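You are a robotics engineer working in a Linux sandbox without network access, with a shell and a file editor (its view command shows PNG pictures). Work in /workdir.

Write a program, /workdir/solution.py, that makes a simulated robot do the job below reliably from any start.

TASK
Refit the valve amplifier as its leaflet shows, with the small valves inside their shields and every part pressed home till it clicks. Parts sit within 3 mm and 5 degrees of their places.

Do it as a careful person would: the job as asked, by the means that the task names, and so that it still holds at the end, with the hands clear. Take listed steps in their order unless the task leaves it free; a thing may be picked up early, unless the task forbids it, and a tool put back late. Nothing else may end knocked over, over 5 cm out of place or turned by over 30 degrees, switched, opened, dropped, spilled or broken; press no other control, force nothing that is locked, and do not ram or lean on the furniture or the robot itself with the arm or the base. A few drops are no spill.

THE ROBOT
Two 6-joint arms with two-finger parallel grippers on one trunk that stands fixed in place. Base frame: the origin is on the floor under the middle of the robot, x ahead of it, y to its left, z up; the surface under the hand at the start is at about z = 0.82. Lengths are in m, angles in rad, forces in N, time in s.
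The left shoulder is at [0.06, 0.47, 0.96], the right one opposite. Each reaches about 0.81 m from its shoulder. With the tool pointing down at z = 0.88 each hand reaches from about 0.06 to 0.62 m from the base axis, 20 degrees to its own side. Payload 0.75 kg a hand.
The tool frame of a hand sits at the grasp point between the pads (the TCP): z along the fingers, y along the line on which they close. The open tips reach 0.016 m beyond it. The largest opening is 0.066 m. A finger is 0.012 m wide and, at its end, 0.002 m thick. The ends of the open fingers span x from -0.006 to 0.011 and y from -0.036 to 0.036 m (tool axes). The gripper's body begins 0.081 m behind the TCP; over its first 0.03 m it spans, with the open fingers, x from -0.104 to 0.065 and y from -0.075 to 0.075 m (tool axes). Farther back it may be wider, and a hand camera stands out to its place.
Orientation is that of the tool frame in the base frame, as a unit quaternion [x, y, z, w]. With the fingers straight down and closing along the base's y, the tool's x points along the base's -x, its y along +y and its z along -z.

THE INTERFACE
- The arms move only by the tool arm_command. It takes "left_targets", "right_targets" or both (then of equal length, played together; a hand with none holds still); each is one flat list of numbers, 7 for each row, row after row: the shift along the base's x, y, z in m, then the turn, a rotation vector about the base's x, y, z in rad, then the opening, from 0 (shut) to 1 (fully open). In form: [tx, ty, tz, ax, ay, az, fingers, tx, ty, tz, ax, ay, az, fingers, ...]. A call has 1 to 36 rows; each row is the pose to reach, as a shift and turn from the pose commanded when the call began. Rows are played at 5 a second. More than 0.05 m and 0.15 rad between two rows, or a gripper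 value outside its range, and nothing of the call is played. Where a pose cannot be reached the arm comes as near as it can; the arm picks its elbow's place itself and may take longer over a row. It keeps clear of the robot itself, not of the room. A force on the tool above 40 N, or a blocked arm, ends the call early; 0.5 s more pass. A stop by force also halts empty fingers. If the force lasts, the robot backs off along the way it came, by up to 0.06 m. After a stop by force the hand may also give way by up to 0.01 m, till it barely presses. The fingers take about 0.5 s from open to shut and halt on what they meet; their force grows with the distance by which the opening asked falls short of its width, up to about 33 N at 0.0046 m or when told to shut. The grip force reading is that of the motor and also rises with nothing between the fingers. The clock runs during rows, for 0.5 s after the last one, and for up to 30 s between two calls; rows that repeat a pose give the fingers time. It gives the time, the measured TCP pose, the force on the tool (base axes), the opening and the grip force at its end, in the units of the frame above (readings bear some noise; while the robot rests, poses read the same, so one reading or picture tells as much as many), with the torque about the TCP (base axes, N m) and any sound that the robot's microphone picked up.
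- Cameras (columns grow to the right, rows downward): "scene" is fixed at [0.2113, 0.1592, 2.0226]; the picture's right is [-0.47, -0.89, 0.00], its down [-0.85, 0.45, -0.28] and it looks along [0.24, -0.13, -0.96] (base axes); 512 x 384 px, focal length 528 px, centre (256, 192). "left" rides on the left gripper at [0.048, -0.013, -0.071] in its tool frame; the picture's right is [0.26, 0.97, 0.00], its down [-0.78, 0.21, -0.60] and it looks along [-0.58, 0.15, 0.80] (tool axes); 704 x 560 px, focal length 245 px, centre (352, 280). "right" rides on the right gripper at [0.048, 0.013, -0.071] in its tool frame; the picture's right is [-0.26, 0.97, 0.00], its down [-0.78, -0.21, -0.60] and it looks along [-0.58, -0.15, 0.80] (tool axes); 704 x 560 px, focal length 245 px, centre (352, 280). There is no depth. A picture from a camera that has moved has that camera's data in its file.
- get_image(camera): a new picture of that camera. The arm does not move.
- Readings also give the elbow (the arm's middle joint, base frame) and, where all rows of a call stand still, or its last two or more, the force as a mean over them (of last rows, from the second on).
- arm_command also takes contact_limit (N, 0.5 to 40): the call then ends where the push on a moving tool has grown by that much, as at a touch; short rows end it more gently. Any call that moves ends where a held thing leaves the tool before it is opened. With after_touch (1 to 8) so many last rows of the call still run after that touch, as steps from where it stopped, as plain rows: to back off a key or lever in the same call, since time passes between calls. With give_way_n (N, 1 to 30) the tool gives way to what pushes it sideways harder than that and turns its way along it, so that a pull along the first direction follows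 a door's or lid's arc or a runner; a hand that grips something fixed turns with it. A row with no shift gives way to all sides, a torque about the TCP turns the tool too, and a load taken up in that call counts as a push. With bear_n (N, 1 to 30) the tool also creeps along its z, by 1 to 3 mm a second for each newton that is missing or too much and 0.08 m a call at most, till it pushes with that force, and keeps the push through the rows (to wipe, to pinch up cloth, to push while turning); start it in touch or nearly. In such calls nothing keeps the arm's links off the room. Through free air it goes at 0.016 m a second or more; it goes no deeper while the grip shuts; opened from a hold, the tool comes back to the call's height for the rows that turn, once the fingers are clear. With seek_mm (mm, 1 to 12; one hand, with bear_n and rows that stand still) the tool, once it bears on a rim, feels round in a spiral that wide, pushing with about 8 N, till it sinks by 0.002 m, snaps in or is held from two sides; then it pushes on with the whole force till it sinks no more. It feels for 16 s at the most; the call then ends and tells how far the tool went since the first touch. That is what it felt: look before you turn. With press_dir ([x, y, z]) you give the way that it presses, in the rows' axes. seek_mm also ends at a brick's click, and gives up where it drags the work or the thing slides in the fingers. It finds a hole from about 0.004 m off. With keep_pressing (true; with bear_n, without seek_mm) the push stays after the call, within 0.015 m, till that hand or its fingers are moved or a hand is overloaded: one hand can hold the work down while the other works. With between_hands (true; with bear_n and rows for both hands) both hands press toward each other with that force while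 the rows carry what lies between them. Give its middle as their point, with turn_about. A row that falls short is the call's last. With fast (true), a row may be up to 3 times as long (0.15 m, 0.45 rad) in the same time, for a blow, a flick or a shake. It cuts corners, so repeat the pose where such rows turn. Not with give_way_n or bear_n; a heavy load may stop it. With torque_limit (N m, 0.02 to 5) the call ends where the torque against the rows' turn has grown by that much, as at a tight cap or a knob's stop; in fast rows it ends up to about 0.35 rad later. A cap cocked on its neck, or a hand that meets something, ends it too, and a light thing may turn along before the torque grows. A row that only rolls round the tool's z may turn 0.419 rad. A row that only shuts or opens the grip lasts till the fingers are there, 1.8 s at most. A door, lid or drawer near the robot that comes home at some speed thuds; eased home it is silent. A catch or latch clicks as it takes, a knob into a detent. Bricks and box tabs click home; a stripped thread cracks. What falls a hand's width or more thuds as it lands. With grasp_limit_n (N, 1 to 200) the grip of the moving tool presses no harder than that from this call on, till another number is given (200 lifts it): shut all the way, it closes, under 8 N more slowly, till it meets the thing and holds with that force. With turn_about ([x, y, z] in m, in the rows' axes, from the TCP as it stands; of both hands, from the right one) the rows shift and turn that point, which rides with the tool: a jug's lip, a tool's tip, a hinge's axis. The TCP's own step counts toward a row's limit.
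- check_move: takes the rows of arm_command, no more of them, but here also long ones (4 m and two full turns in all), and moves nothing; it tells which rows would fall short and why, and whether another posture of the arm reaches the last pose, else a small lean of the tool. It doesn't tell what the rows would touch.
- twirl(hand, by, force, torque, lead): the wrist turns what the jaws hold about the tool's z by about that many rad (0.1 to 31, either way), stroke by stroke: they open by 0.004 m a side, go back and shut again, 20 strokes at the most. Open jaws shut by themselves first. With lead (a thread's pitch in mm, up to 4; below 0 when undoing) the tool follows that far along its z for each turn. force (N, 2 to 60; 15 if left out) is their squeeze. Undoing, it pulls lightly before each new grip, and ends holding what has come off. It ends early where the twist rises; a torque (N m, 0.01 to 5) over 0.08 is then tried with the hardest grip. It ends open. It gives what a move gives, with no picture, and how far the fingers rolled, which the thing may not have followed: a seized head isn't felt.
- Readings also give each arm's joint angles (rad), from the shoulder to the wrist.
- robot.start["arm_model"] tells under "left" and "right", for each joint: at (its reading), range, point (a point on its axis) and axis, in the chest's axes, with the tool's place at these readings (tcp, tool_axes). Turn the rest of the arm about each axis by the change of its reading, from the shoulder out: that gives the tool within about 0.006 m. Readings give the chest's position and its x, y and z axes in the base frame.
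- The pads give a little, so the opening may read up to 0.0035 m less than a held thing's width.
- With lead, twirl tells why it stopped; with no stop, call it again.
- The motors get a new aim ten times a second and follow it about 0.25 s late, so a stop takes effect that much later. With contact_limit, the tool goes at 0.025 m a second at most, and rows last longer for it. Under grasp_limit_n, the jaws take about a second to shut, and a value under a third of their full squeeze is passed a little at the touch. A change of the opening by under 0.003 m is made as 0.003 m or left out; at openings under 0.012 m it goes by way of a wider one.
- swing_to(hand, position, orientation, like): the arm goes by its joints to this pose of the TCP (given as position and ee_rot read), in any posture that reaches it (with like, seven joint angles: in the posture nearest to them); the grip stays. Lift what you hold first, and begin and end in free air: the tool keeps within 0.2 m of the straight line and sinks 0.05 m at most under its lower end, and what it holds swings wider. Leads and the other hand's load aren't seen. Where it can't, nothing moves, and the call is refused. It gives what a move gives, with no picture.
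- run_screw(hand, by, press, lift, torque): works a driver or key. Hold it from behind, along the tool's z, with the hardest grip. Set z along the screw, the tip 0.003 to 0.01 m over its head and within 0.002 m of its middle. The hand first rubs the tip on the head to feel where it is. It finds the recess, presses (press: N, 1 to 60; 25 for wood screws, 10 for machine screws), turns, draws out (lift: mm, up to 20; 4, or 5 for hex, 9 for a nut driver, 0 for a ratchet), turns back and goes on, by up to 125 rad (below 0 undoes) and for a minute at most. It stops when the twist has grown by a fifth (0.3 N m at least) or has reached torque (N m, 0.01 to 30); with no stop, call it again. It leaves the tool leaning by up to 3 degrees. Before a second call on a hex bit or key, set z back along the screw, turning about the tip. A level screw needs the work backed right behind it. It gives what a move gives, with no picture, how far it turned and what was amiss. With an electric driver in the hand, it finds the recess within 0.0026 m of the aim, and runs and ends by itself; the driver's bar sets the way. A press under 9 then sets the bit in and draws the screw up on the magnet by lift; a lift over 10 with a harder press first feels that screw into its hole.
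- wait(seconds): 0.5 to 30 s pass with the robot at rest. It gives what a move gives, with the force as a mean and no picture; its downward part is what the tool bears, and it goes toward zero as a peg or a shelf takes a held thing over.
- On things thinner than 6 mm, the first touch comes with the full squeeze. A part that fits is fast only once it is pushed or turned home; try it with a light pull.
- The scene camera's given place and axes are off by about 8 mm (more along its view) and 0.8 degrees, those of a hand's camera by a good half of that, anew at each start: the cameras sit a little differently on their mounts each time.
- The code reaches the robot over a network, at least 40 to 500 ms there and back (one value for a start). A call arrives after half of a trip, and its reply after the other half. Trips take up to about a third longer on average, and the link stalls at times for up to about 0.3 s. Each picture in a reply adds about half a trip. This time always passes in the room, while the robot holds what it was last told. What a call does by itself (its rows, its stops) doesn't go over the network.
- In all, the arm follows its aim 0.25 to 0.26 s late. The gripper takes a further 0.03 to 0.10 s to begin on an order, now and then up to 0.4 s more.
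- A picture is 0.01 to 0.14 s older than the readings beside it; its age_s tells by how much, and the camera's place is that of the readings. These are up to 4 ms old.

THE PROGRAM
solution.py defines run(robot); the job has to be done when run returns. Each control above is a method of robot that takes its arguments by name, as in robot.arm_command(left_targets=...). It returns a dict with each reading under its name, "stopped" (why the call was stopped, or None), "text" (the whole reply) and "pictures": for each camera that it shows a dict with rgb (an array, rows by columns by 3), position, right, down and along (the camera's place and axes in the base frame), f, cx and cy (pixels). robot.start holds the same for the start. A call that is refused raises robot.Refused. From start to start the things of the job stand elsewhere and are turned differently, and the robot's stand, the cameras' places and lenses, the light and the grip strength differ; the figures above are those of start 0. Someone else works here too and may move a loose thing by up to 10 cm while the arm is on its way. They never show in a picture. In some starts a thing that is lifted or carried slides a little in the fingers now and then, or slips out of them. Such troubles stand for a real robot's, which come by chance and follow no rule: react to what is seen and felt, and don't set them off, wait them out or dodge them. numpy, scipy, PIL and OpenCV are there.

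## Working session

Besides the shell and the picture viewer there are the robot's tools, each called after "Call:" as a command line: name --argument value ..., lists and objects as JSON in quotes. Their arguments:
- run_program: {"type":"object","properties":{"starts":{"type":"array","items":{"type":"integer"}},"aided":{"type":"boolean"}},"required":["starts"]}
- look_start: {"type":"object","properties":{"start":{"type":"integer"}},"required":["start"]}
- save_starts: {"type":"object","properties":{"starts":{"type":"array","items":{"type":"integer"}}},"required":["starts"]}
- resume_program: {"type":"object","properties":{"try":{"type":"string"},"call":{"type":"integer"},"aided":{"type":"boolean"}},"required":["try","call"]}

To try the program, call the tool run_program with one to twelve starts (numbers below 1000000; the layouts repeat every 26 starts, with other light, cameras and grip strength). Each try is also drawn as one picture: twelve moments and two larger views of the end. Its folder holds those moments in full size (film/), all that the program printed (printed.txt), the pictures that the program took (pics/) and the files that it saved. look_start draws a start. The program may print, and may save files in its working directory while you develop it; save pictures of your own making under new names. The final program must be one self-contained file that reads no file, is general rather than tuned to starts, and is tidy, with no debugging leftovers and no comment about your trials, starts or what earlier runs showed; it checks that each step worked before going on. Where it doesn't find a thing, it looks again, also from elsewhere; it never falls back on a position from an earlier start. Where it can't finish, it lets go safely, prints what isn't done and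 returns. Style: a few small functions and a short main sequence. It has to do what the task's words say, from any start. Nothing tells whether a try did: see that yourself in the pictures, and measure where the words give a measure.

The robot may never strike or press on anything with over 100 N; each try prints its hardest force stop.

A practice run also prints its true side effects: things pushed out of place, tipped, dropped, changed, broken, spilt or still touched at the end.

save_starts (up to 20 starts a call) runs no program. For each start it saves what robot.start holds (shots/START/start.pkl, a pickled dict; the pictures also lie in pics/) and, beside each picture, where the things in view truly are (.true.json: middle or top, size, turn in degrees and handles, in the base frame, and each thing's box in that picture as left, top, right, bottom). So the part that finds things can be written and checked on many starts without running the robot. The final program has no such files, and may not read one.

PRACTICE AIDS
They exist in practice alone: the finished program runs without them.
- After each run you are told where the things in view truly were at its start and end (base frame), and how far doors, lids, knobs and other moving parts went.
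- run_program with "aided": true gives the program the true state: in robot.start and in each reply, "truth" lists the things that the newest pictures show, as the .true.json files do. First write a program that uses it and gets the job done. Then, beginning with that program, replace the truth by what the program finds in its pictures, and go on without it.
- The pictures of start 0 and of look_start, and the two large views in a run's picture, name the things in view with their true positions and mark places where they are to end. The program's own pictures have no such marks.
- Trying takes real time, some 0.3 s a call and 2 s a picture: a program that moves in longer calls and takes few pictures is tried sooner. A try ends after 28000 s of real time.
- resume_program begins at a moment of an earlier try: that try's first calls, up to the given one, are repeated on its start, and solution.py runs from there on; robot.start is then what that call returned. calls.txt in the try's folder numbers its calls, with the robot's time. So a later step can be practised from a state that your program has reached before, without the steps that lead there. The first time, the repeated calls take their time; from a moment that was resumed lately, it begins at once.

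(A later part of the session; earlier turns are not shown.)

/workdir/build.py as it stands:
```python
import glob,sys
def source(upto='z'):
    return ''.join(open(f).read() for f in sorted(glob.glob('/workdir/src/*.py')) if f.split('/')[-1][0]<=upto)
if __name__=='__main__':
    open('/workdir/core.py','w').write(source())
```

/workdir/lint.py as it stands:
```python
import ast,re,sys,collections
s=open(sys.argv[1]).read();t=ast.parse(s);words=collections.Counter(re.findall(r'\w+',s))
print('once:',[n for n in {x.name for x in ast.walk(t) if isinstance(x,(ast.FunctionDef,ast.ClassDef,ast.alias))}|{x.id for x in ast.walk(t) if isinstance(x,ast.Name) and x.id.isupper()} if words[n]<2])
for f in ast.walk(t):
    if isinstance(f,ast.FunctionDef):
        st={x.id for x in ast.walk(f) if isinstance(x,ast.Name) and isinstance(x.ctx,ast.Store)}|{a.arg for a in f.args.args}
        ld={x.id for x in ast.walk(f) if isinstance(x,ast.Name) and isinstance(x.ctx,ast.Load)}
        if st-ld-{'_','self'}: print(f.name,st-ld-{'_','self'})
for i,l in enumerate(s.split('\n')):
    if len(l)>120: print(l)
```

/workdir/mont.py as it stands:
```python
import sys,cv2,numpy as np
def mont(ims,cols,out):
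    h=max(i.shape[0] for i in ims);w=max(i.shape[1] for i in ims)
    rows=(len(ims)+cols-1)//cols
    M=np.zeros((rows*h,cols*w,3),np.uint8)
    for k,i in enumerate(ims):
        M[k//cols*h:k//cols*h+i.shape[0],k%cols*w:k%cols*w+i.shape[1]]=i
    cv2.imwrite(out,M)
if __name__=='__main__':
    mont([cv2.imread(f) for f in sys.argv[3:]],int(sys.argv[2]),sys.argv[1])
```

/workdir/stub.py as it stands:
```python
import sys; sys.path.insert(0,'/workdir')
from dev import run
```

```bash
cd /workdir && ls runs | tail -8 && python build.py && python lint.py core.py; wc -l core.py solution.py stub.py; ls src v
```

```text
033_start132
033_start133
033_start134
033_start135
033_start136
033_start137
035_start133
036_start133
once: ['numpy']
  2061 core.py
  2047 solution.py
     2 stub.py
  4110 total
src:
a_geom.py
b_arm.py
c_calib.py
d_world.py
e_view.py
f_sight.py
g_find.py
h_plan.py
i_act.py

v:
a.png
a.txt
b.png
ba_005_start16_left.pkl
ba_005_start16_right.pkl
ba_005_start21_left.pkl
ba_005_start21_right.pkl
c.png
core_old.py
fits.pkl
found.pkl
held_black.pkl
held_blue .pkl
held_small.pkl
held_valve.pkl
hull.npy
k1.txt
k2.txt
keep
log.txt
m.jpg
m.png
m1.jpg
m2.jpg
rank_a.pkl
rank_b.pkl
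recal.pkl
redheld.pkl
res133.py
solution_024.py
solution_029.py
src_018
src_020
src_022
src_023
src_028
src_033
terms_a.pkl
terms_b.pkl
top.png
viewerr.pkl
```

```bash
cd /workdir && cp core.py solution.py && cp -r src v/src_037 && cp solution.py v/solution_037.py && sed -n 1,520p solution.py
```

```text
"""Refits the valve amplifier.

The arms are calibrated on the chassis's empty sockets, and the loose parts are found by fitting their outlines to the
hands' pictures. In the leaflet's order each part is then gripped, sighted over its place by both hands' cameras and
pressed in till it clicks. After any mishap the hands are emptied, and the chassis and the bench are looked over anew.
The main sequence is at the end of the file.
"""

import copy
import functools
import itertools

import cv2
import numpy as np
from scipy.ndimage import map_coordinates, maximum_filter, minimum_filter
from scipy.optimize import least_squares
from scipy.spatial.transform import Rotation

MM = 1e-3
UP = np.array([0.0, 0.0, 1.0])
TABLE, BOARD, DECK, RING_TOP = 0.82, 0.838, 0.86, 0.8715
CHANCE = np.random.default_rng(0)  # varies views and grips, so that a second attempt differs from the first


class Trouble(Exception):
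    """A step did not go as planned."""


# ---------------------------------------------------------------- geometry

def rot(vector):
    return Rotation.from_rotvec(vector).as_matrix()


def rotvec(matrix):
    return Rotation.from_matrix(matrix).as_rotvec()


def plane_turn(angle, i, j):
    m = np.zeros(np.shape(angle) + (3, 3))
    m[..., i, i] = m[..., j, j] = np.cos(angle)
    m[..., j, i], m[..., i, j], m[..., 3 - i - j, 3 - i - j] = np.sin(angle), -np.sin(angle), 1
    return m


def rot_y(angle):
    return plane_turn(angle, 2, 0)


def rot_z(angle):
    return plane_turn(angle, 0, 1)


def norm(v):
    return np.linalg.norm(v, axis=-1)


def dot(a, b):
    return np.einsum("...i,...i", a, b)


def unit(v):
    return v / np.maximum(norm(v), 1e-12)[..., None]


def heading(v):
    return np.arctan2(v[..., 1], v[..., 0])


def level(head):
    return rot_z(head)[..., 0]


def frame_along(axis):
    """Axes with z along this one and y level."""
    return rot_z(heading(axis)) @ rot_y(np.arccos(np.clip(axis[..., 2], -1, 1)))


def combinations(*values):
    """Every combination of the values, as one flat array for each."""
    return [v.ravel() for v in np.meshgrid(*values, indexing="ij")]


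def tool_axes(head, lean):
    """The tool with its jaws level, leaning from straight down toward a heading."""
    return rot_z(head) @ rot_y(np.pi - lean)


class Camera:
    """A pinhole camera with its picture."""

    def __init__(self, place, axes, focal, rgb):
        self.place, self.axes, self.focal, self.rgb = np.asarray(place, float), axes, focal, rgb
        self.middle = (np.array(rgb.shape[1::-1]) - 1) / 2

    @classmethod
    def of(cls, picture):
        axes = np.array([picture["right"], picture["down"], picture["along"]]).T
        return cls(picture["position"], rot(rotvec(axes)), picture["f"], picture["rgb"])

    def pixel(self, points):
        v = (points - self.place) @ self.axes
        return v[..., :2] / np.maximum(v[..., 2:], 1e-3) * self.focal + self.middle

    def ray(self, pixels):
        v = (np.asarray(pixels, float) - self.middle) / self.focal
        return np.concatenate([v, np.ones(v.shape[:-1] + (1,))], -1) @ self.axes.T

    def on_plane(self, pixels, z):
        d = self.ray(pixels)
        return self.place + d * ((z - self.place[2]) / d[..., 2:])

    def moved(self, turn, shift):
        return Camera(self.place + shift, rot(turn) @ self.axes, self.focal, self.rgb)

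    def sample(self, image, points):
        """The image's values where a two-dimensional array of points is seen."""
        uv = self.pixel(points).astype(np.float32)
        return cv2.remap(image, uv[..., 0], uv[..., 1], cv2.INTER_LINEAR)


def level_grid(corner, shape, z, step=MM):
    i, j = np.indices(shape)
    return np.stack([corner[0] + i * step, corner[1] + j * step, np.full(shape, z)], -1)


# ---------------------------------------------------------------- the arms

JOINT_RANGE = np.array([[-3.0, 3.0], [-1.0, 1.2], [0.45, 2.5], [-2.9, 2.9], [0.2, 2.1], [-2.95, 2.95]])
RESERVE = np.array([0.02, 0.01, 0.14, 0.1, 0.08, 0.05])  # rad by which a correction may leave that range
LINKS = np.array([[0, 0, 0], [0.0595, 0, 0.3], [0, 0, 0.2], [0, 0, 0.1], [0, 0, 0.105], [0, 0, 0.095]])
LINK_MASS = np.array([0, 0.8, 0.32, 0.4, 0.25, 0.75])
FRICTION = np.array([0.004, 0.003, 0.0065, 0.0015, 0.001, 0.004])  # rad by which a joint trails its motor
LOAD_FRICTION = np.array([0, 0.42, 0, 0, 0, 0])  # and more of it, as a share of the joint's sag
SAG = np.array([0, 0.0026, 0.002, 0.015, 0.006, 0])  # rad for each N m of the arm's weight
SOFTNESS = np.array([0.005, 0.0047, 0.0033, 0.015, 0.01, 0.02])  # rad for each N m of a push
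MAX_OPENING = 0.066


class Arm:
    """One arm. Joint angles are true ones: the readings plus the calibrated offsets."""

    def __init__(self, robot, name):
        self.robot, self.name, self.reply = robot, name, robot.start
        self.side = 1 if name == "right" else -1
        self.shoulder = np.array([0.06, -0.47 * self.side, 0.96])
        self.offsets, self.mount = np.zeros(6), np.zeros(6)
        self.opening, self.held, self.heard, self.partner = MAX_OPENING, None, "", None
        self.slack, self.stop, self.popped = np.zeros(6), None, False
        self.aim = self.joints + self.sag(self.joints)
        self.rest = self.inverse(self.shoulder + [0.24, -0.04 * self.side, 0.14], tool_axes(0, 0.1))

    def chain(self, q):
        """The tool's place and axes, and a point on and the direction of each joint's axis."""
        zero = np.zeros(q.shape[:-1])
        place, axes, points, directions = self.shoulder + zero[..., None], rot_z(zero), [], []
        for i in range(6):
            pitch = i in (1, 2, 4)
            points.append(place)
            directions.append(axes[..., 1] if pitch else axes[..., 2] * self.side)
            axes = axes @ (rot_y(q[..., i]) if pitch else rot_z(q[..., i] * self.side))
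            place = place + axes @ LINKS[i]
        return place, axes, np.stack(points, -2), np.stack(directions, -2)

    def forward(self, q):
        return self.chain(q)[:2]

    def inverse(self, place, axes, reserve=False):
        """The joint angles of tool poses, with the elbow up and the wrist bent; NaN where out of reach.
        Plans are made without the reserve, so that it is left for corrections."""
        wrist = place - 0.2 * axes[..., 2] - self.shoulder
        upper, crank = np.hypot(0.0595, 0.3), np.arctan2(0.0595, 0.3)
        bend = np.arccos(np.clip((dot(wrist, wrist) - upper ** 2 - 0.09) / (0.6 * upper), -1, 1))
        raised = (np.arctan2(norm(wrist[..., :2]), wrist[..., 2])
                  - np.arctan2(0.3 * np.sin(bend), upper + 0.3 * np.cos(bend)))
        m = rot_y(-raised - bend) @ rot_z(-heading(wrist)) @ axes
        q = np.stack([heading(wrist) * self.side, raised - crank, bend + crank, heading(m[..., 2]) * self.side,
                      np.arccos(np.clip(m[..., 2, 2], -1, 1)),
                      np.arctan2(m[..., 2, 1], -m[..., 2, 0]) * self.side], -1)
        free = np.all((q > JOINT_RANGE[:, 0] - reserve * RESERVE) & (q < JOINT_RANGE[:, 1] + reserve * RESERVE), -1)
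        free &= q[..., 4] < 1.85 + 0.25 * np.cos(q[..., 5]) + reserve * 0.04
        free &= np.minimum(place[..., 0] - 0.22, wrist[..., 0] - 0.08) > reserve * -0.01
        return np.where(free[..., None], q, np.nan)

    def sag(self, q):
        """How far the motors have to aim beyond q to carry the arm's weight."""
        _, _, points, directions = self.chain(q)
        middles = (points + points[..., [1, 2, 3, 4, 5, 5], :]) / 2
        levers = np.stack([LINK_MASS[j:] @ (middles[..., j:, :] - points[..., j:j + 1, :]) for j in range(6)], -2)
        return SAG * dot(np.cross(levers, 9.81 * UP), directions)

    def friction(self, q):
        return FRICTION + LOAD_FRICTION * abs(self.sag(q))

    def strain(self, q, point, force):
        """How far the motors have to aim beyond q to push with a force at a point, without tilting the tool."""
        _, _, points, directions = self.chain(q)
        return SOFTNESS * (np.cross(directions, point - points) @ force)

    @property
    def joints(self):
        return np.delete(self.reply[self.name + "_joint angles"], 2) + self.offsets

    @property
    def width(self):
        return self.reply[self.name + "_grip_width"]

    @property
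    def pose(self):
        q = self.joints
        place, axes = self.forward(q)
        return place + self.reply[self.name + "_position"] - self.forward(q - self.offsets)[0], axes

    def true_camera(self, camera, readings, offsets, mount):
        """Where a camera truly is, given where the motors' readings put it."""
        (read_place, place), (read_axes, axes) = self.forward(np.array([readings, readings + offsets]))
        local = read_axes.T @ (camera.place - read_place) + mount[3:]
        return Camera(place + axes @ local, axes @ rot(mount[:3]) @ read_axes.T @ camera.axes,
                      camera.focal, camera.rgb)

    @property
    def eye(self):
        """The hand's camera in the tool's frame."""
        start = self.robot.start
        camera = Camera.of(start["pictures"][self.name])
        axes = Rotation.from_quat(start[self.name + "_ee_rot"]).as_matrix()
        return Camera(axes.T @ (camera.place - start[self.name + "_position"]) + self.mount[3:],
                      rot(self.mount[:3]) @ axes.T @ camera.axes, camera.focal, camera.rgb)

    def play(self, aims, **options):
        """Sends the motors through these aims, a row each. Tells whether all were played."""
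        for first in range(0, len(aims), 36):
            part, before, last_aim = np.array(aims[first:first + 36]), self.joints, self.aim
            place0, axes0 = self.forward(self.aim - self.offsets)
            places, axes = self.forward(part - self.offsets)
            rows = np.c_[places - place0, rotvec(axes @ axes0.T), np.full(len(part), self.opening / MAX_OPENING)]
            self.reply = self.robot.arm_command(**{self.name + "_targets": rows.ravel().tolist()}, **options)
            heard = "".join(line for line in self.reply["text"].splitlines() if line.startswith("heard"))
            self.heard, self.popped = self.heard + heard, self.popped or "pop" in heard
            self.aim, moved = part[-1], self.joints - before
            self.slack = np.where(abs(moved) > 0.0025, np.sign(moved),
                                  np.clip(self.slack + (self.aim - last_aim) / self.friction(before), -1, 1))
            astray = "out of reach" in self.reply["text"] or abs(self.aim - self.joints).max() > 0.3
            if self.reply["stopped"] or astray:
                self.stop, self.partner.reply = self.reply["stopped"] or "short of its aim", self.reply
                self.sync()
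                self.partner.sync()
                return False
        return True

    def lengths(self, way):
        """The length of each piece of a way, by whichever is most: shift, turn or the joints' change."""
        places, axes = self.forward(way)
        turns = norm(rotvec(axes[1:] @ axes[:-1].transpose(0, 2, 1)))
        return np.max([norm(np.diff(places, axis=0)), turns / 3, abs(np.diff(way, axis=0)).max(1) / 4], 0) + 1e-9

    def between(self, start, end):
        """Close steps along the joints' straight way."""
        return np.linspace(start, end, int(self.lengths(np.linspace(start, end, 6)).sum() / 0.008) + 2)

    def paced(self, aims, step):
        """Rows along a way, each about a step long."""
        clock = np.r_[0, np.cumsum(self.lengths(aims) / step)]
        times = np.linspace(0, clock[-1], int(clock[-1]) + 2)[1:]
        return [np.array([np.interp(t, clock, angles) for angles in aims.T]) for t in times]

    def move(self, way, step=0.035):
        """Goes along a way of joint angles, making up for sag and friction."""
        way, slack = np.vstack([self.joints, way]), [self.slack]
        for change in np.diff(way, axis=0):
            slack.append(np.clip(slack[-1] + change / 0.0015, -1, 1))
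        aims = np.vstack([self.aim, (way + self.sag(way) + self.friction(way) * slack)[1:]])
        rows = self.paced(aims, np.minimum(step, 0.04))
        if not self.play(rows + rows[-1:]):
            raise Trouble("the " + self.name + " arm was " + self.stop)
        self.slack = slack[-1]

    def settle(self, q, tolerance, point=np.zeros(3), weights=np.ones(3)):
        """Nudges the joints till a point of the tool is where it would be at q. The big joints have much
        friction, so they are spared where the wrist can do it."""
        place, axes = self.forward(q)
        for _ in range(6):
            (now_place, now_axes), joints = self.pose, self.joints
            _, _, points, directions = self.chain(joints)
            now, lag = now_place + now_axes @ point, self.aim - joints - self.sag(joints)
            miss = np.r_[weights * (place + axes @ point - now), 0.035 * rotvec(axes @ now_axes.T)]
            if norm(miss) < tolerance:
                break
            effects, options = np.c_[weights * np.cross(directions, now - points), 0.035 * directions], []
            for used in itertools.product(*[(0, 1)] * 3, *[(1,)] * 3):
                change = used * np.linalg.lstsq(effects.T * used, miss, rcond=0.01)[0]
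                take_up = np.sign(change) * np.maximum(0.9 * self.friction(joints) - np.sign(change) * lag, 0)
                cost = norm(miss - change @ effects) + 0.025 * abs(take_up[:3]).sum() + 0.1 * MM * sum(used)
                options.append((cost, 0.85 * change.clip(-0.03, 0.03) + take_up))
            self.play([self.aim + min(options, key=lambda option: option[0])[1]] * 2)

    def sync(self):
        """Tells the motors their aim outright, as it is unknown at first and after a stop."""
        q = self.joints + self.sag(self.joints) - self.offsets
        place, axes = self.forward(q)
        try:
            self.reply = self.robot.swing_to(hand=self.name, position=place.tolist(), like=np.insert(q, 2, 0).tolist(),
                                             orientation=Rotation.from_matrix(axes).as_quat().tolist())
            self.aim = q + self.offsets
        except self.robot.Refused:
            self.aim = self.joints
        self.slack = np.zeros(6)

    def grip(self, opening, **options):
        self.opening = float(np.clip(opening, 0, MAX_OPENING))
        self.play([self.aim] * 2, **options)

    def picture(self):
        return Camera.of(self.robot.get_image(camera=self.name)["pictures"][self.name])

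    def look(self):
        return self.true_camera(self.picture(), self.joints - self.offsets, self.offsets, self.mount)


# ---------------------------------------------------------------- the chassis, which also calibrates the arms

# The ceramic sockets in the chassis's frame: x, y, outer and inner radius.
RINGS = MM * np.array([[45.3, 25.3, 15.5, 10.3], [45.3, -41.0, 15.5, 10.3], [-9.2, -21.0, 15.5, 10.3],
                       [-9.2, -90.8, 15.5, 10.3], [-9.2, 108.0, 10.6, 7.0], [-9.2, 48.5, 10.6, 7.0],
                       [-58.8, 108.0, 10.6, 7.0]])


def on_chassis(chassis, points):
    """Points of the chassis's frame in the base frame; chassis is its x, y and turn."""
    return np.asarray(points) @ rot_z(chassis[2]).T + [chassis[0], chassis[1], 0]


def ring_tops(chassis):
    return on_chassis(chassis, np.c_[RINGS[:, :2], np.full(len(RINGS), RING_TOP)])


def ring_candidates(camera, middle, span):
    """Bright rings in a square of the sockets' plane: place (as x + iy), whether large, and likeness."""
    corner, size = np.asarray(middle[:2]) - span / 2, int(span / MM)
    red = camera.sample(camera.rgb[..., 0].astype(np.float32), level_grid(corner, (size, size), RING_TOP))
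    red += 8 * (np.indices(red.shape).sum(0) % 2).astype(np.float32)
    found = []
    for large, (outer, inner) in enumerate(RINGS[[-1, 0], 2:] / MM):
        n = int(outer + 3)
        r = np.hypot(*np.mgrid[-n:n + 1, -n:n + 1])
        pattern = np.where(r < inner, 0, np.where(r < outer, 1, 0.4)).astype(np.float32)
        match = cv2.matchTemplate(red, cv2.GaussianBlur(pattern, (0, 0), 1.2), cv2.TM_CCOEFF_NORMED)
        for i, j in np.argwhere((match == maximum_filter(match, 11)) & (match > 0.45)):
            found.append((complex(*(corner + (np.array([i, j]) + n) * MM)), large, match[i, j]))
    return sorted(found, key=lambda f: -f[2])[:30]


def match_rings(camera, middle, span=0.44):
    """Which sockets are seen, and roughly at which pixels; None if their pattern is not there."""
    found = ring_candidates(camera, middle, span)
    if len(found) < 5:
        return None
    places, large, likeness = map(np.array, zip(*found))
    model, same = RINGS[:, 0] + 1j * RINGS[:, 1], large == (RINGS[:, 2:3] > 0.012)
    best, match = 0, None
    for a, b in itertools.combinations(range(len(RINGS)), 2):
        for i, j in itertools.product(np.flatnonzero(same[a]), np.flatnonzero(same[b])):
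            scale = (places[i] - places[j]) / (model[a] - model[b])
            if abs(scale - 1) > 0.35:
                continue
            gaps = abs((places[i] + scale * (model - model[a]))[:, None] - places) + ~same
            nearest, gaps = gaps.argmin(1), gaps.min(1)
            score = likeness[nearest] @ np.clip(1 - (gaps / 0.012) ** 2, 0, 1)
            if score > best:
                best, match = score, (gaps < 0.012, places[nearest])
    if match is None or match[0].sum() < 5:
        return None
    seen, places = match
    return seen, camera.pixel(np.c_[places.real, places.imag, np.full(len(places), RING_TOP)])


def find_edges(image, pixels, normals, reach):
    """Along each normal: how far off the steepest fall of the image lies, and how steep it is."""
    steps = np.arange(-reach - 1, reach + 1.01, 0.25)
    at = pixels[:, None] + normals[:, None] * steps[:, None]
    values = map_coordinates(image, [at[..., 1], at[..., 0]], order=1, cval=np.nan)
    fall = np.nan_to_num(values[:, :-8] - values[:, 8:])
    peak, height = fall.argmax(1), fall.max(1)
    weight = np.clip(fall - 0.7 * height[:, None], 0, None) * (abs(np.arange(fall.shape[1]) - peak[:, None]) < 8)
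    inside = (peak > 0) & (peak < fall.shape[1] - 1)
    return weight @ steps[4:-4] / (weight.sum(1) + 1e-9), height * inside


def ring_pixel(camera, red, top, radii):
    """The exact pixel of a socket's middle from its two rims, or None."""
    angles = np.linspace(0, 2 * np.pi, 24, endpoint=False)
    out = np.c_[np.cos(angles), np.sin(angles), 0 * angles]
    rim, away = top + np.vstack([out * radii[0], out * radii[1]]), np.vstack([out, -out])
    pixels = camera.pixel(rim)
    normals = unit(camera.pixel(rim + 1e-4 * np.cross(away, UP)) - pixels)[:, ::-1] * [1, -1]
    normals *= np.sign(np.sum((camera.pixel(rim + 1e-4 * away) - pixels) * normals, 1))[:, None]
    design = np.c_[normals, np.repeat(np.eye(2), len(out), 0)]
    fit = np.zeros(4)
    for reach in (3, 2):
        offset, height = find_edges(red, pixels + fit[:2], normals, reach)
        offset += normals @ fit[:2]
        weight = 1.0 * (height > 12)
        for _ in range(4):
            fit = np.linalg.solve(design.T * weight @ design + 1e-3 * np.eye(4), design.T * weight @ offset)
            weight = (height > 12) / (1 + ((design @ fit - offset) / 0.5) ** 2)
    return camera.pixel(top) + fit[:2] if weight.mean() > 0.62 else None


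def sight_rings(camera, chassis, which):
    """Pairs of a socket's number and its pixel, for a camera whose pose is about right."""
    red = cv2.GaussianBlur(camera.rgb[..., 0].astype(np.float32), (0, 0), 0.7)
    pixels = [(k, ring_pixel(camera, red, ring_tops(chassis)[k], RINGS[k, 2:])) for k in which]
    return [(k, pixel) for k, pixel in pixels if pixel is not None]


def search_rings(camera, chassis):
    """The same for a camera whose pose is some degrees and centimetres off."""
    match = match_rings(camera, chassis)
    if match is None:
        return []
    seen, pixels = match

    def misfit(d):
        gaps = camera.moved(d[:3], d[3:]).pixel(ring_tops(chassis)[seen]) - pixels[seen]
        return np.r_[gaps.ravel(), 15 * d[:3], 50 * d[3:]]

    d = least_squares(misfit, np.zeros(6), loss="soft_l1").x
    return sight_rings(camera.moved(d[:3], d[3:]), chassis, np.flatnonzero(seen))


def fit_calibration(arms, chassis, sightings):
    """Sets the arms' joint offsets and camera mounts from the sightings, and gives the chassis's pose."""
    spread = np.tile([0.03] * 6 + [0.005] * 3 + [0.005] * 3, len(arms))

    def misfit(x):
        tops, gaps = ring_tops(x[:3]), [x[3:] / spread * 0.5, x[2:3] * 10]
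        for arm, camera, readings, rings in sightings:
            own = x[3:].reshape(-1, 12)[arms.index(arm)]
            which, pixels = map(np.array, zip(*rings))
            gap = arm.true_camera(camera, readings, own[:6], own[6:]).pixel(tops[which]) - pixels
            gaps.append((gap - 0.7 * gap.mean(0)).ravel() * 2)
        return np.concatenate(gaps)

    x = np.concatenate([chassis] + [np.r_[arm.offsets, arm.mount] for arm in arms])
    x = least_squares(misfit, least_squares(misfit, x, x_scale=0.01).x, loss="soft_l1", x_scale=0.01).x
    for arm, own in zip(arms, x[3:].reshape(-1, 12)):
        arm.aim = arm.aim + own[:6] - arm.offsets
        arm.offsets, arm.mount = own[:6], own[6:]
    return x[:3], misfit(x)


def gaze(arm, place, target, rise=0.2, roll=0.0):
    """Joint angles that hold the tool at a place with the target in the clear part of its picture."""
    d = np.asarray(target) - place
    lean = np.arctan2(norm(d[..., :2]), -d[..., 2]) - rise
    return arm.inverse(np.asarray(place, float), tool_axes(heading(d), lean) @ rot_z(roll))


def calibration_view(arm, chassis, reach, aside, height, rise, roll):
    """The joint angles for one of the views, drawn in where it is out of reach; None if that does not help."""
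    middle = on_chassis(chassis, [0, 0, RING_TOP])
    way = level(heading(middle - arm.shoulder) + aside * arm.side)
    for less in (0, 0.02, 0.04, 0.07, 0.1):
        q = gaze(arm, arm.shoulder * [1, 1, 0] + (reach - less) * way + height * UP, middle, rise, roll * arm.side)
        if np.isfinite(q[0]):
            return q


# Reach, angle aside and height of the tool, and its rise and roll: postures that tell the offsets apart.
CALIBRATION_VIEWS = [(0.53, -0.23, 1.05, 0.5, -0.42), (0.56, -0.23, 1.09, -0.08, -0.44),
                     (0.57, 0.0, 1.04, -0.06, -0.45), (0.55, -0.26, 1.08, 0.06, 0.58),
                     (0.59, -0.04, 1.02, -0.09, 0.49), (0.49, 0.08, 1.08, -0.08, 0.55),
                     (0.55, 0.29, 1.08, 0.15, 0.48), (0.53, 0.2, 1.04, 0.3, -0.2)]


def calibrate(arms, chassis):
    """Calibrates both arms on the empty sockets. Gives the chassis's pose, and whether all pictures agree with it."""
    shots = []
    for arm in arms:
        for q in (calibration_view(arm, chassis, *view) for view in CALIBRATION_VIEWS):
            if q is not None:
                arm.move(arm.between(arm.joints, q))
                shots.append((arm, arm.picture(), arm.joints - arm.offsets))
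        arm.move(arm.between(arm.joints, arm.rest))
    rings = [search_rings(camera, chassis) for _, camera, _ in shots]
    for least in (2, 4, 5):
        sightings = [(*shot, seen) for shot, seen in zip(shots, rings) if len(seen) >= 4]
        if min(sum(sighting[0] is arm for sighting in sightings) for arm in arms) < least:
            return chassis, False
        chassis, misfit = fit_calibration(arms, chassis, sightings)
        rings = [sight_rings(arm.true_camera(camera, readings, arm.offsets, arm.mount), chassis, range(len(RINGS)))
                 for arm, camera, readings in shots]
    return chassis, np.median(abs(misfit)) < 0.5


def cameras_on_bench(robot, arms):
    """The scene's picture, then pictures of the bench's middle from the hands."""
    yield Camera.of(robot.get_image(camera="scene")["pictures"]["scene"])
    for y, arm in itertools.product((0.1, 0.2, 0), arms):
        q = gaze(arm, [0.4, -y * arm.side, 1.12], [0.58, 0, DECK])
        if np.isfinite(q[0]):
            arm.move(arm.between(arm.joints, q))
            camera = arm.picture()
            arm.move(arm.between(arm.joints, arm.rest))
            yield camera


def find_chassis(robot, arms):
    """The chassis's pose, with the arms calibrated on the way."""
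    for arm in arms:
        arm.sync()
        arm.move(arm.between(arm.joints, arm.rest))
    for camera in cameras_on_bench(robot, arms):
        match = match_rings(camera, (0.55, 0.0), 0.7)
        if match is not None:
            seen, pixels = match
            rough = np.r_[np.median((camera.on_plane(pixels, RING_TOP)[:, :2] - RINGS[:, :2])[seen], 0), 0]
            chassis, sound = calibrate(arms, rough)
            if sound:
                return chassis
```

Call:
run_program --starts '[138,139,140,141,142,143]'

```text
start 138: the program ran to its end; ended at 1689 s after 688 calls; force stops 0; side effects: none; picture: runs/038_start138/film.png
truly, at the start (base frame, m): red-based valve middle [0.578, 0.333, 0.878], turned -88.0 degrees; blue capacitor middle [0.58, 0.261, 0.861], turned -88.0 degrees; black-based valve middle [0.582, 0.189, 0.872], turned -88.0 degrees; black-based valve middle [0.524, 0.188, 0.872], turned -88.0 degrees; small valve middle [0.52, 0.332, 0.858], turned -88.0 degrees; small valve middle [0.522, 0.26, 0.858], turned -88.0 degrees; valve shield middle [0.593, -0.213, 0.852], turned 90.0 degrees; valve shield middle [0.616, -0.265, 0.87], turned -88.0 degrees; red pilot jewel middle [0.619, -0.337, 0.846], turned -88.0 degrees; cream knob middle [0.542, -0.19, 0.847], turned 70.0 degrees; brown knob middle [0.558, -0.268, 0.847], turned -88.0 degrees; brown knob middle [0.561, -0.34, 0.847], turned -88.0 degrees; padded envelope middle [0.35, -0.81, 0.827], turned -88.0 degrees; postal scale power switch middle [0.525, 0.645, 0.851], turned to -10.0 degrees (shut -10.0, open 10.0); thank-you card middle [0.58, -0.71, 0.82], turned -90.0 degrees; postal scale tare button middle [0.525, 0.48, 0.849], slid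 to -0.0 (shut 0.0, open 0.003)
truly, at the end (base frame, m): red-based valve middle [0.627, 0.019, 0.914], turned -34.0 degrees; blue capacitor middle [0.627, -0.047, 0.897], turned 19.0 degrees; black-based valve middle [0.572, -0.097, 0.907], turned 91.0 degrees; black-based valve middle [0.572, -0.027, 0.907], turned -49.0 degrees; small valve middle [0.572, 0.103, 0.893], turned -99.0 degrees; valve shield middle [0.572, 0.043, 0.895], turned -167.0 degrees; valve shield middle [0.572, 0.103, 0.895], turned -35.0 degrees; red pilot jewel middle [0.522, 0.103, 0.882], turned -35.0 degrees; cream knob middle [0.523, 0.043, 0.874], turned 31.0 degrees; brown knob middle [0.522, -0.027, 0.874], turned -67.0 degrees; brown knob middle [0.522, -0.097, 0.874], turned -68.0 degrees; postal scale power switch middle [0.525, 0.645, 0.851], turned to -10.0 degrees (shut -10.0, open 10.0); padded envelope middle [0.35, -0.81, 0.827], turned -88.0 degrees; valve board middle [0.551, 0.261, 0.829], turned -88.0 degrees; postal scale middle [0.65, 0.56, 0.843], turned -90.0 degrees
truly, parts that move: postal scale power switch turns from -10 (shut) to 10 (open) degrees: -10 at the start, -10 to -10 on the way, -10 at the end; postal scale tare button slides from 0 (shut) to 3 (open) mm: -0 at the start, -0 to -0 on the way, -0 at the end; barcode scanner power switch turns from -10 (shut) to 10 (open) degrees: -10 at the start, -10 to -10 on the way, -10 at the end; impulse sealer timer dial turns from 0 (shut) to 120 (open) degrees: 0 at the start, 0 to 0 on the way, 0 at the end; impulse sealer arm turns from -48 (shut) to 0 (open) degrees: -48 at the start, -48 to -48 on the way, -48 at the end

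start 139: the program ran to its end; ended at 1226 s after 560 calls; force stops 0; side effects: none; picture: runs/038_start139/film.png
truly, at the start (base frame, m): red-based valve middle [0.562, 0.304, 0.878], turned -84.0 degrees; blue capacitor middle [0.569, 0.232, 0.861], turned -84.0 degrees; black-based valve middle [0.576, 0.161, 0.872], turned -84.0 degrees; black-based valve middle [0.519, 0.155, 0.872], turned -84.0 degrees; small valve middle [0.504, 0.298, 0.858], turned -84.0 degrees; small valve middle [0.511, 0.226, 0.858], turned -84.0 degrees; valve shield middle [0.62, -0.283, 0.852], turned -115.0 degrees; valve shield middle [0.631, -0.339, 0.87], turned -93.0 degrees; red pilot jewel middle [0.628, -0.411, 0.846], turned -93.0 degrees; cream knob middle [0.558, -0.233, 0.847], turned -60.0 degrees; brown knob middle [0.552, -0.368, 0.847], turned 55.0 degrees; brown knob middle [0.564, -0.426, 0.847], turned 119.0 degrees; padded envelope middle [0.35, -0.86, 0.827], turned -88.0 degrees; postal scale power switch middle [0.524, 0.595, 0.851], turned to -10.0 degrees (shut -10.0, open 10.0); thank-you card middle [0.58, -0.76, 0.82], turned -90.0 degrees; plastic card middle [0.65, -0.64, 0.82], turned -90.0 degrees
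truly, at the end (base frame, m): red-based valve middle [0.627, -0.03, 0.914], turned -144.0 degrees; blue capacitor middle [0.627, -0.097, 0.897], turned 78.0 degrees; black-based valve middle [0.573, -0.146, 0.907], turned 88.0 degrees; black-based valve middle [0.572, -0.077, 0.907], turned -154.0 degrees; small valve middle [0.572, 0.053, 0.893], turned -44.0 degrees; valve shield middle [0.572, -0.007, 0.895], turned -129.0 degrees; valve shield middle [0.572, 0.053, 0.895], turned -134.0 degrees; red pilot jewel middle [0.522, 0.053, 0.882], turned -86.0 degrees; cream knob middle [0.523, -0.007, 0.874], turned -99.0 degrees; brown knob middle [0.522, -0.147, 0.874], turned 45.0 degrees; brown knob middle [0.522, -0.077, 0.874], turned 147.0 degrees; postal scale power switch middle [0.524, 0.595, 0.851], turned to -10.0 degrees (shut -10.0, open 10.0); postal scale middle [0.65, 0.51, 0.843], turned -90.0 degrees; knob board middle [0.602, -0.338, 0.829], turned -93.0 degrees; padded envelope middle [0.35, -0.86, 0.827], turned -88.0 degrees
truly, parts that move: postal scale power switch turns from -10 (shut) to 10 (open) degrees: -10 at the start, -10 to -10 on the way, -10 at the end; postal scale tare button slides from 0 (shut) to 3 (open) mm: -0 at the start, -0 to -0 on the way, -0 at the end; barcode scanner power switch turns from -10 (shut) to 10 (open) degrees: -10 at the start, -10 to -10 on the way, -10 at the end; impulse sealer timer dial turns from 0 (shut) to 120 (open) degrees: 0 at the start, 0 to 0 on the way, 0 at the end; impulse sealer arm turns from -48 (shut) to 0 (open) degrees: -48 at the start, -48 to -48 on the way, -48 at the end

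start 140: the program ran to its end; ended at 1424 s after 633 calls; force stops 0; side effects: none; picture: runs/038_start140/film.png
truly, at the start (base frame, m): red-based valve middle [0.6, 0.344, 0.878], turned -97.0 degrees; blue capacitor middle [0.592, 0.272, 0.861], turned -97.0 degrees; black-based valve middle [0.583, 0.201, 0.872], turned -97.0 degrees; black-based valve middle [0.525, 0.207, 0.872], turned -97.0 degrees; small valve middle [0.529, 0.398, 0.83], turned 105.0 degrees; small valve middle [0.534, 0.279, 0.858], turned -97.0 degrees; valve shield middle [0.612, -0.222, 0.87], turned -94.0 degrees; valve shield middle [0.606, -0.293, 0.87], turned -94.0 degrees; red pilot jewel middle [0.601, -0.365, 0.846], turned -94.0 degrees; cream knob middle [0.554, -0.217, 0.847], turned -94.0 degrees; brown knob middle [0.56, -0.264, 0.847], turned 134.0 degrees; brown knob middle [0.543, -0.361, 0.847], turned -94.0 degrees; postal scale power switch middle [0.525, 0.645, 0.851], turned to -10.0 degrees (shut -10.0, open 10.0); amplifier chassis middle [0.58, -0.005, 0.864], turned -90.0 degrees; knob board middle [0.577, -0.291, 0.829], turned -94.0 degrees; postal scale tare button middle [0.525, 0.48, 0.849], slid to -0.0 (shut 0.0, open 0.003)
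truly, at the end (base frame, m): red-based valve middle [0.627, 0.019, 0.914], turned -51.0 degrees; blue capacitor middle [0.627, -0.047, 0.897], turned 61.0 degrees; black-based valve middle [0.572, -0.096, 0.907], turned 78.0 degrees; black-based valve middle [0.572, -0.028, 0.907], turned 176.0 degrees; small valve middle [0.572, 0.103, 0.893], turned -107.0 degrees; valve shield middle [0.572, 0.043, 0.895], turned -145.0 degrees; valve shield middle [0.572, 0.103, 0.895], turned -18.0 degrees; red pilot jewel middle [0.522, 0.103, 0.882], turned -34.0 degrees; cream knob middle [0.523, 0.043, 0.874], turned -38.0 degrees; brown knob middle [0.522, -0.027, 0.874], turned 125.0 degrees; brown knob middle [0.522, -0.097, 0.874], turned -64.0 degrees; postal scale tare button middle [0.525, 0.48, 0.849], slid to -0.0 (shut 0.0, open 0.003); padded envelope middle [0.35, -0.81, 0.827], turned -88.0 degrees; valve board middle [0.563, 0.276, 0.829], turned -97.0 degrees; thank-you card middle [0.58, -0.71, 0.82], turned -90.0 degrees; knob board middle [0.577, -0.291, 0.829], turned -94.0 degrees
truly, parts that move: postal scale power switch turns from -10 (shut) to 10 (open) degrees: -10 at the start, -10 to -10 on the way, -10 at the end; postal scale tare button slides from 0 (shut) to 3 (open) mm: -0 at the start, -0 to -0 on the way, -0 at the end; barcode scanner power switch turns from -10 (shut) to 10 (open) degrees: -10 at the start, -10 to -10 on the way, -10 at the end; impulse sealer timer dial turns from 0 (shut) to 120 (open) degrees: 0 at the start, 0 to 0 on the way, 0 at the end; impulse sealer arm turns from -48 (shut) to 0 (open) degrees: -48 at the start, -48 to -48 on the way, -48 at the end; tape gun tape roll turns from 0 (shut) to 360 (open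) degrees: 0 at the start, 0 to 0 on the way, 0 at the end

start 141: the program ran to its end; ended at 1581 s after 736 calls; force stops 0; side effects: none; picture: runs/038_start141/film.png
truly, at the start (base frame, m): red-based valve middle [0.595, 0.364, 0.878], turned -99.0 degrees; blue capacitor middle [0.583, 0.293, 0.861], turned -99.0 degrees; black-based valve middle [0.571, 0.222, 0.872], turned -99.0 degrees; black-based valve middle [0.514, 0.231, 0.872], turned -99.0 degrees; small valve middle [0.506, 0.41, 0.83], turned 156.0 degrees; small valve middle [0.526, 0.302, 0.858], turned -99.0 degrees; valve shield middle [0.576, -0.211, 0.87], turned -66.0 degrees; valve shield middle [0.625, -0.325, 0.852], turned -169.0 degrees; red pilot jewel middle [0.616, -0.403, 0.829], turned 98.0 degrees; cream knob middle [0.53, -0.249, 0.847], turned 151.0 degrees; brown knob middle [0.667, -0.41, 0.829], turned 80.0 degrees; brown knob middle [0.532, -0.409, 0.829], turned -105.0 degrees; amplifier chassis middle [0.58, -0.005, 0.864], turned -90.0 degrees; knob board middle [0.578, -0.289, 0.829], turned -66.0 degrees; valve board middle [0.554, 0.298, 0.829], turned -99.0 degrees; postal scale tare button middle [0.525, 0.48, 0.849], slid to -0.0 (shut 0.0, open 0.003)
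truly, at the end (base frame, m): red-based valve middle [0.627, 0.02, 0.914], turned -50.0 degrees; blue capacitor middle [0.627, -0.047, 0.897], turned 1.0 degrees; black-based valve middle [0.572, -0.098, 0.907], turned -129.0 degrees; black-based valve middle [0.572, -0.028, 0.907], turned 171.0 degrees; small valve middle [0.572, 0.043, 0.893], turned -137.0 degrees; valve shield middle [0.572, 0.103, 0.895], turned -28.0 degrees; valve shield middle [0.572, 0.043, 0.895], turned -163.0 degrees; red pilot jewel middle [0.522, 0.103, 0.882], turned -151.0 degrees; cream knob middle [0.523, 0.043, 0.874], turned 111.0 degrees; brown knob middle [0.522, -0.097, 0.874], turned -92.0 degrees; brown knob middle [0.522, -0.027, 0.874], turned -179.0 degrees; postal scale tare button middle [0.525, 0.48, 0.849], slid to -0.0 (shut 0.0, open 0.003); padded envelope middle [0.35, -0.81, 0.827], turned -88.0 degrees; valve board middle [0.554, 0.298, 0.829], turned -99.0 degrees; postal scale middle [0.65, 0.56, 0.843], turned -90.0 degrees; thank-you card middle [0.58, -0.71, 0.82], turned -90.0 degrees
truly, parts that move: postal scale tare button slides from 0 (shut) to 3 (open) mm: -0 at the start, -0 to -0 on the way, -0 at the end; barcode scanner power switch turns from -10 (shut) to 10 (open) degrees: -10 at the start, -10 to -10 on the way, -10 at the end; postal scale power switch turns from -10 (shut) to 10 (open) degrees: -10 at the start, -10 to -10 on the way, -10 at the end; impulse sealer timer dial turns from 0 (shut) to 120 (open) degrees: 0 at the start, 0 to 0 on the way, 0 at the end; impulse sealer arm turns from -48 (shut) to 0 (open) degrees: -48 at the start, -48 to -48 on the way, -48 at the end
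Trouble: the brown knob is not where it was

start 142: the program ran to its end; ended at 1341 s after 552 calls; force stops 0; side effects: none; picture: runs/038_start142/film.png
truly, at the start (base frame, m): red-based valve middle [0.564, 0.326, 0.878], turned -89.0 degrees; blue capacitor middle [0.565, 0.254, 0.861], turned -89.0 degrees; black-based valve middle [0.566, 0.182, 0.872], turned -89.0 degrees; black-based valve middle [0.508, 0.181, 0.872], turned -89.0 degrees; small valve middle [0.506, 0.325, 0.858], turned -89.0 degrees; small valve middle [0.507, 0.253, 0.858], turned -89.0 degrees; valve shield middle [0.635, -0.253, 0.87], turned -95.0 degrees; valve shield middle [0.51, -0.323, 0.834], turned 173.0 degrees; red pilot jewel middle [0.622, -0.396, 0.846], turned -95.0 degrees; cream knob middle [0.578, -0.264, 0.847], turned 4.0 degrees; brown knob middle [0.584, -0.312, 0.847], turned -169.0 degrees; brown knob middle [0.565, -0.391, 0.847], turned -95.0 degrees; valve board middle [0.536, 0.254, 0.829], turned -89.0 degrees; amplifier chassis middle [0.58, -0.055, 0.864], turned -90.0 degrees; knob board middle [0.6, -0.322, 0.829], turned -95.0 degrees; postal scale tare button middle [0.525, 0.43, 0.849], slid to -0.0 (shut 0.0, open 0.003)
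truly, at the end (base frame, m): red-based valve middle [0.627, -0.031, 0.914], turned -140.0 degrees; blue capacitor middle [0.627, -0.097, 0.897], turned 78.0 degrees; black-based valve middle [0.572, -0.147, 0.907], turned 75.0 degrees; black-based valve middle [0.572, -0.077, 0.907], turned -171.0 degrees; small valve middle [0.572, 0.053, 0.893], turned -59.0 degrees; valve shield middle [0.572, 0.053, 0.895], turned -153.0 degrees; valve shield middle [0.572, -0.007, 0.895], turned 106.0 degrees; red pilot jewel middle [0.522, 0.053, 0.882], turned -85.0 degrees; cream knob middle [0.523, -0.007, 0.874], turned -56.0 degrees; brown knob middle [0.522, -0.077, 0.874], turned -139.0 degrees; brown knob middle [0.522, -0.147, 0.874], turned -105.0 degrees; postal scale power switch middle [0.525, 0.595, 0.851], turned to -10.0 degrees (shut -10.0, open 10.0); postal scale tare button middle [0.525, 0.43, 0.849], slid to -0.0 (shut 0.0, open 0.003); postal scale middle [0.65, 0.51, 0.843], turned -90.0 degrees; valve board middle [0.536, 0.254, 0.829], turned -89.0 degrees; knob board middle [0.6, -0.322, 0.829], turned -95.0 degrees
truly, parts that move: postal scale tare button slides from 0 (shut) to 3 (open) mm: -0 at the start, -0 to -0 on the way, -0 at the end; postal scale power switch turns from -10 (shut) to 10 (open) degrees: -10 at the start, -10 to -10 on the way, -10 at the end; barcode scanner power switch turns from -10 (shut) to 10 (open) degrees: -10 at the start, -10 to -10 on the way, -10 at the end; impulse sealer timer dial turns from 0 (shut) to 120 (open) degrees: 0 at the start, 0 to 0 on the way, 0 at the end; tape gun tape roll turns from 0 (shut) to 360 (open) degrees: 0 at the start, 0 to 0 on the way, 0 at the end; impulse sealer arm turns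 from -48 (shut) to 0 (open) degrees: -48 at the start, -48 to -48 on the way, -48 at the end

start 143: the program ran to its end; ended at 1528 s after 726 calls; force stops 0; side effects: none; picture: runs/038_start143/film.png
truly, at the start (base frame, m): red-based valve middle [0.566, 0.262, 0.878], turned -92.0 degrees; blue capacitor middle [0.563, 0.19, 0.861], turned -92.0 degrees; black-based valve middle [0.56, 0.118, 0.872], turned -92.0 degrees; black-based valve middle [0.502, 0.121, 0.872], turned -92.0 degrees; small valve middle [0.508, 0.265, 0.858], turned -92.0 degrees; small valve middle [0.505, 0.193, 0.858], turned -92.0 degrees; valve shield middle [0.638, -0.297, 0.852], turned 125.0 degrees; valve shield middle [0.628, -0.408, 0.852], turned -173.0 degrees; red pilot jewel middle [0.636, -0.456, 0.846], turned -86.0 degrees; cream knob middle [0.505, -0.276, 0.829], turned 168.0 degrees; brown knob middle [0.554, -0.427, 0.847], turned 135.0 degrees; brown knob middle [0.603, -0.54, 0.829], turned 111.0 degrees; valve board middle [0.534, 0.191, 0.829], turned -92.0 degrees; amplifier chassis middle [0.58, -0.105, 0.864], turned -90.0 degrees; postal scale tare button middle [0.525, 0.38, 0.849], slid to -0.0 (shut 0.0, open 0.003); barcode scanner power switch middle [0.675, 0.24, 0.843], turned to -10.0 degrees (shut -10.0, open 10.0)
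truly, at the end (base frame, m): red-based valve middle [0.627, -0.08, 0.914], turned 12.0 degrees; blue capacitor middle [0.628, -0.147, 0.897], turned 7.0 degrees; black-based valve middle [0.572, -0.197, 0.907], turned -53.0 degrees; black-based valve middle [0.572, -0.127, 0.907], turned -153.0 degrees; valve shield middle [0.572, 0.003, 0.895], turned -165.0 degrees; valve shield middle [0.572, -0.057, 0.895], turned 164.0 degrees; red pilot jewel middle [0.522, 0.003, 0.882], turned -35.0 degrees; cream knob middle [0.523, -0.057, 0.874], turned -100.0 degrees; brown knob middle [0.522, -0.127, 0.874], turned 125.0 degrees; brown knob middle [0.522, -0.197, 0.874], turned 131.0 degrees; postal scale power switch middle [0.525, 0.545, 0.851], turned to -10.0 degrees (shut -10.0, open 10.0); postal scale tare button middle [0.525, 0.38, 0.849], slid to -0.0 (shut 0.0, open 0.003); knob board middle [0.602, -0.385, 0.829], turned -86.0 degrees; postal scale middle [0.65, 0.46, 0.843], turned -90.0 degrees
truly, parts that move: postal scale tare button slides from 0 (shut) to 3 (open) mm: -0 at the start, -0 to -0 on the way, -0 at the end; barcode scanner power switch turns from -10 (shut) to 10 (open) degrees: -10 at the start, -10 to -10 on the way, -10 at the end; postal scale power switch turns from -10 (shut) to 10 (open) degrees: -10 at the start, -10 to -10 on the way, -10 at the end; impulse sealer timer dial turns from 0 (shut) to 120 (open) degrees: 0 at the start, 0 to 0 on the way, 0 at the end; impulse sealer arm turns from -48 (shut) to 0 (open) degrees: -48 at the start, -48 to -48 on the way, -48 at the end
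Trouble: the brown knob is not where it was
```

```bash
cd /workdir && cat tfinal.py && python tfinal.py 038; for s in 138 139 140 141 142 143; do echo == $s; cat runs/038_start$s/printed.txt; grep -c -i click runs/038_start$s/calls.txt; done; ls runs/038_start138
```

```text
from harness import *
import core,sys
from mont import mont
ims=[]
for d in sorted(glob.glob(f'runs/{sys.argv[1]}_*')):
    st=int(d.split('start')[1]);F=sorted(glob.glob(d+'/pics/*.png'),key=lambda x:int(x.split('/')[-1].split('_')[0]))[-6:]
    C=[core.Camera.of(dict(json.load(open(f[:-3]+'json')),rgb=cv2.imread(f)[:,:,::-1].copy())) for f in F]
    top=np.array([.572,cy(st)+.078,.926]);mid=np.array([.575,cy(st),.885])
    c=max(C,key=lambda c:core.unit(c.place-top)[2]-core.norm(c.place-top)*3);w=max(C,key=lambda c:core.unit(mid-c.place)@c.axes[:,2])
    for im in(aim_view(w,mid,.15,330,(1,0,0)),aim_view(c,top,.065,330,(1,0,0))):
        cv2.putText(im,str(st),(5,20),0,.6,(0,255,255),2);ims.append(im)
    print(st,open(d+'/printed.txt').read().strip())
mont(ims,4,'v/m.jpg')
138 
139 
140 
141 Trouble: the brown knob is not where it was
142 
143 Trouble: the brown knob is not where it was
== 138
0
== 139
0
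== 140
0
== 141
Trouble: the brown knob is not where it was
0
== 142
0
== 143
Trouble: the brown knob is not where it was
0
calls.txt
film
film.png
pics
printed.txt
solution.py
```

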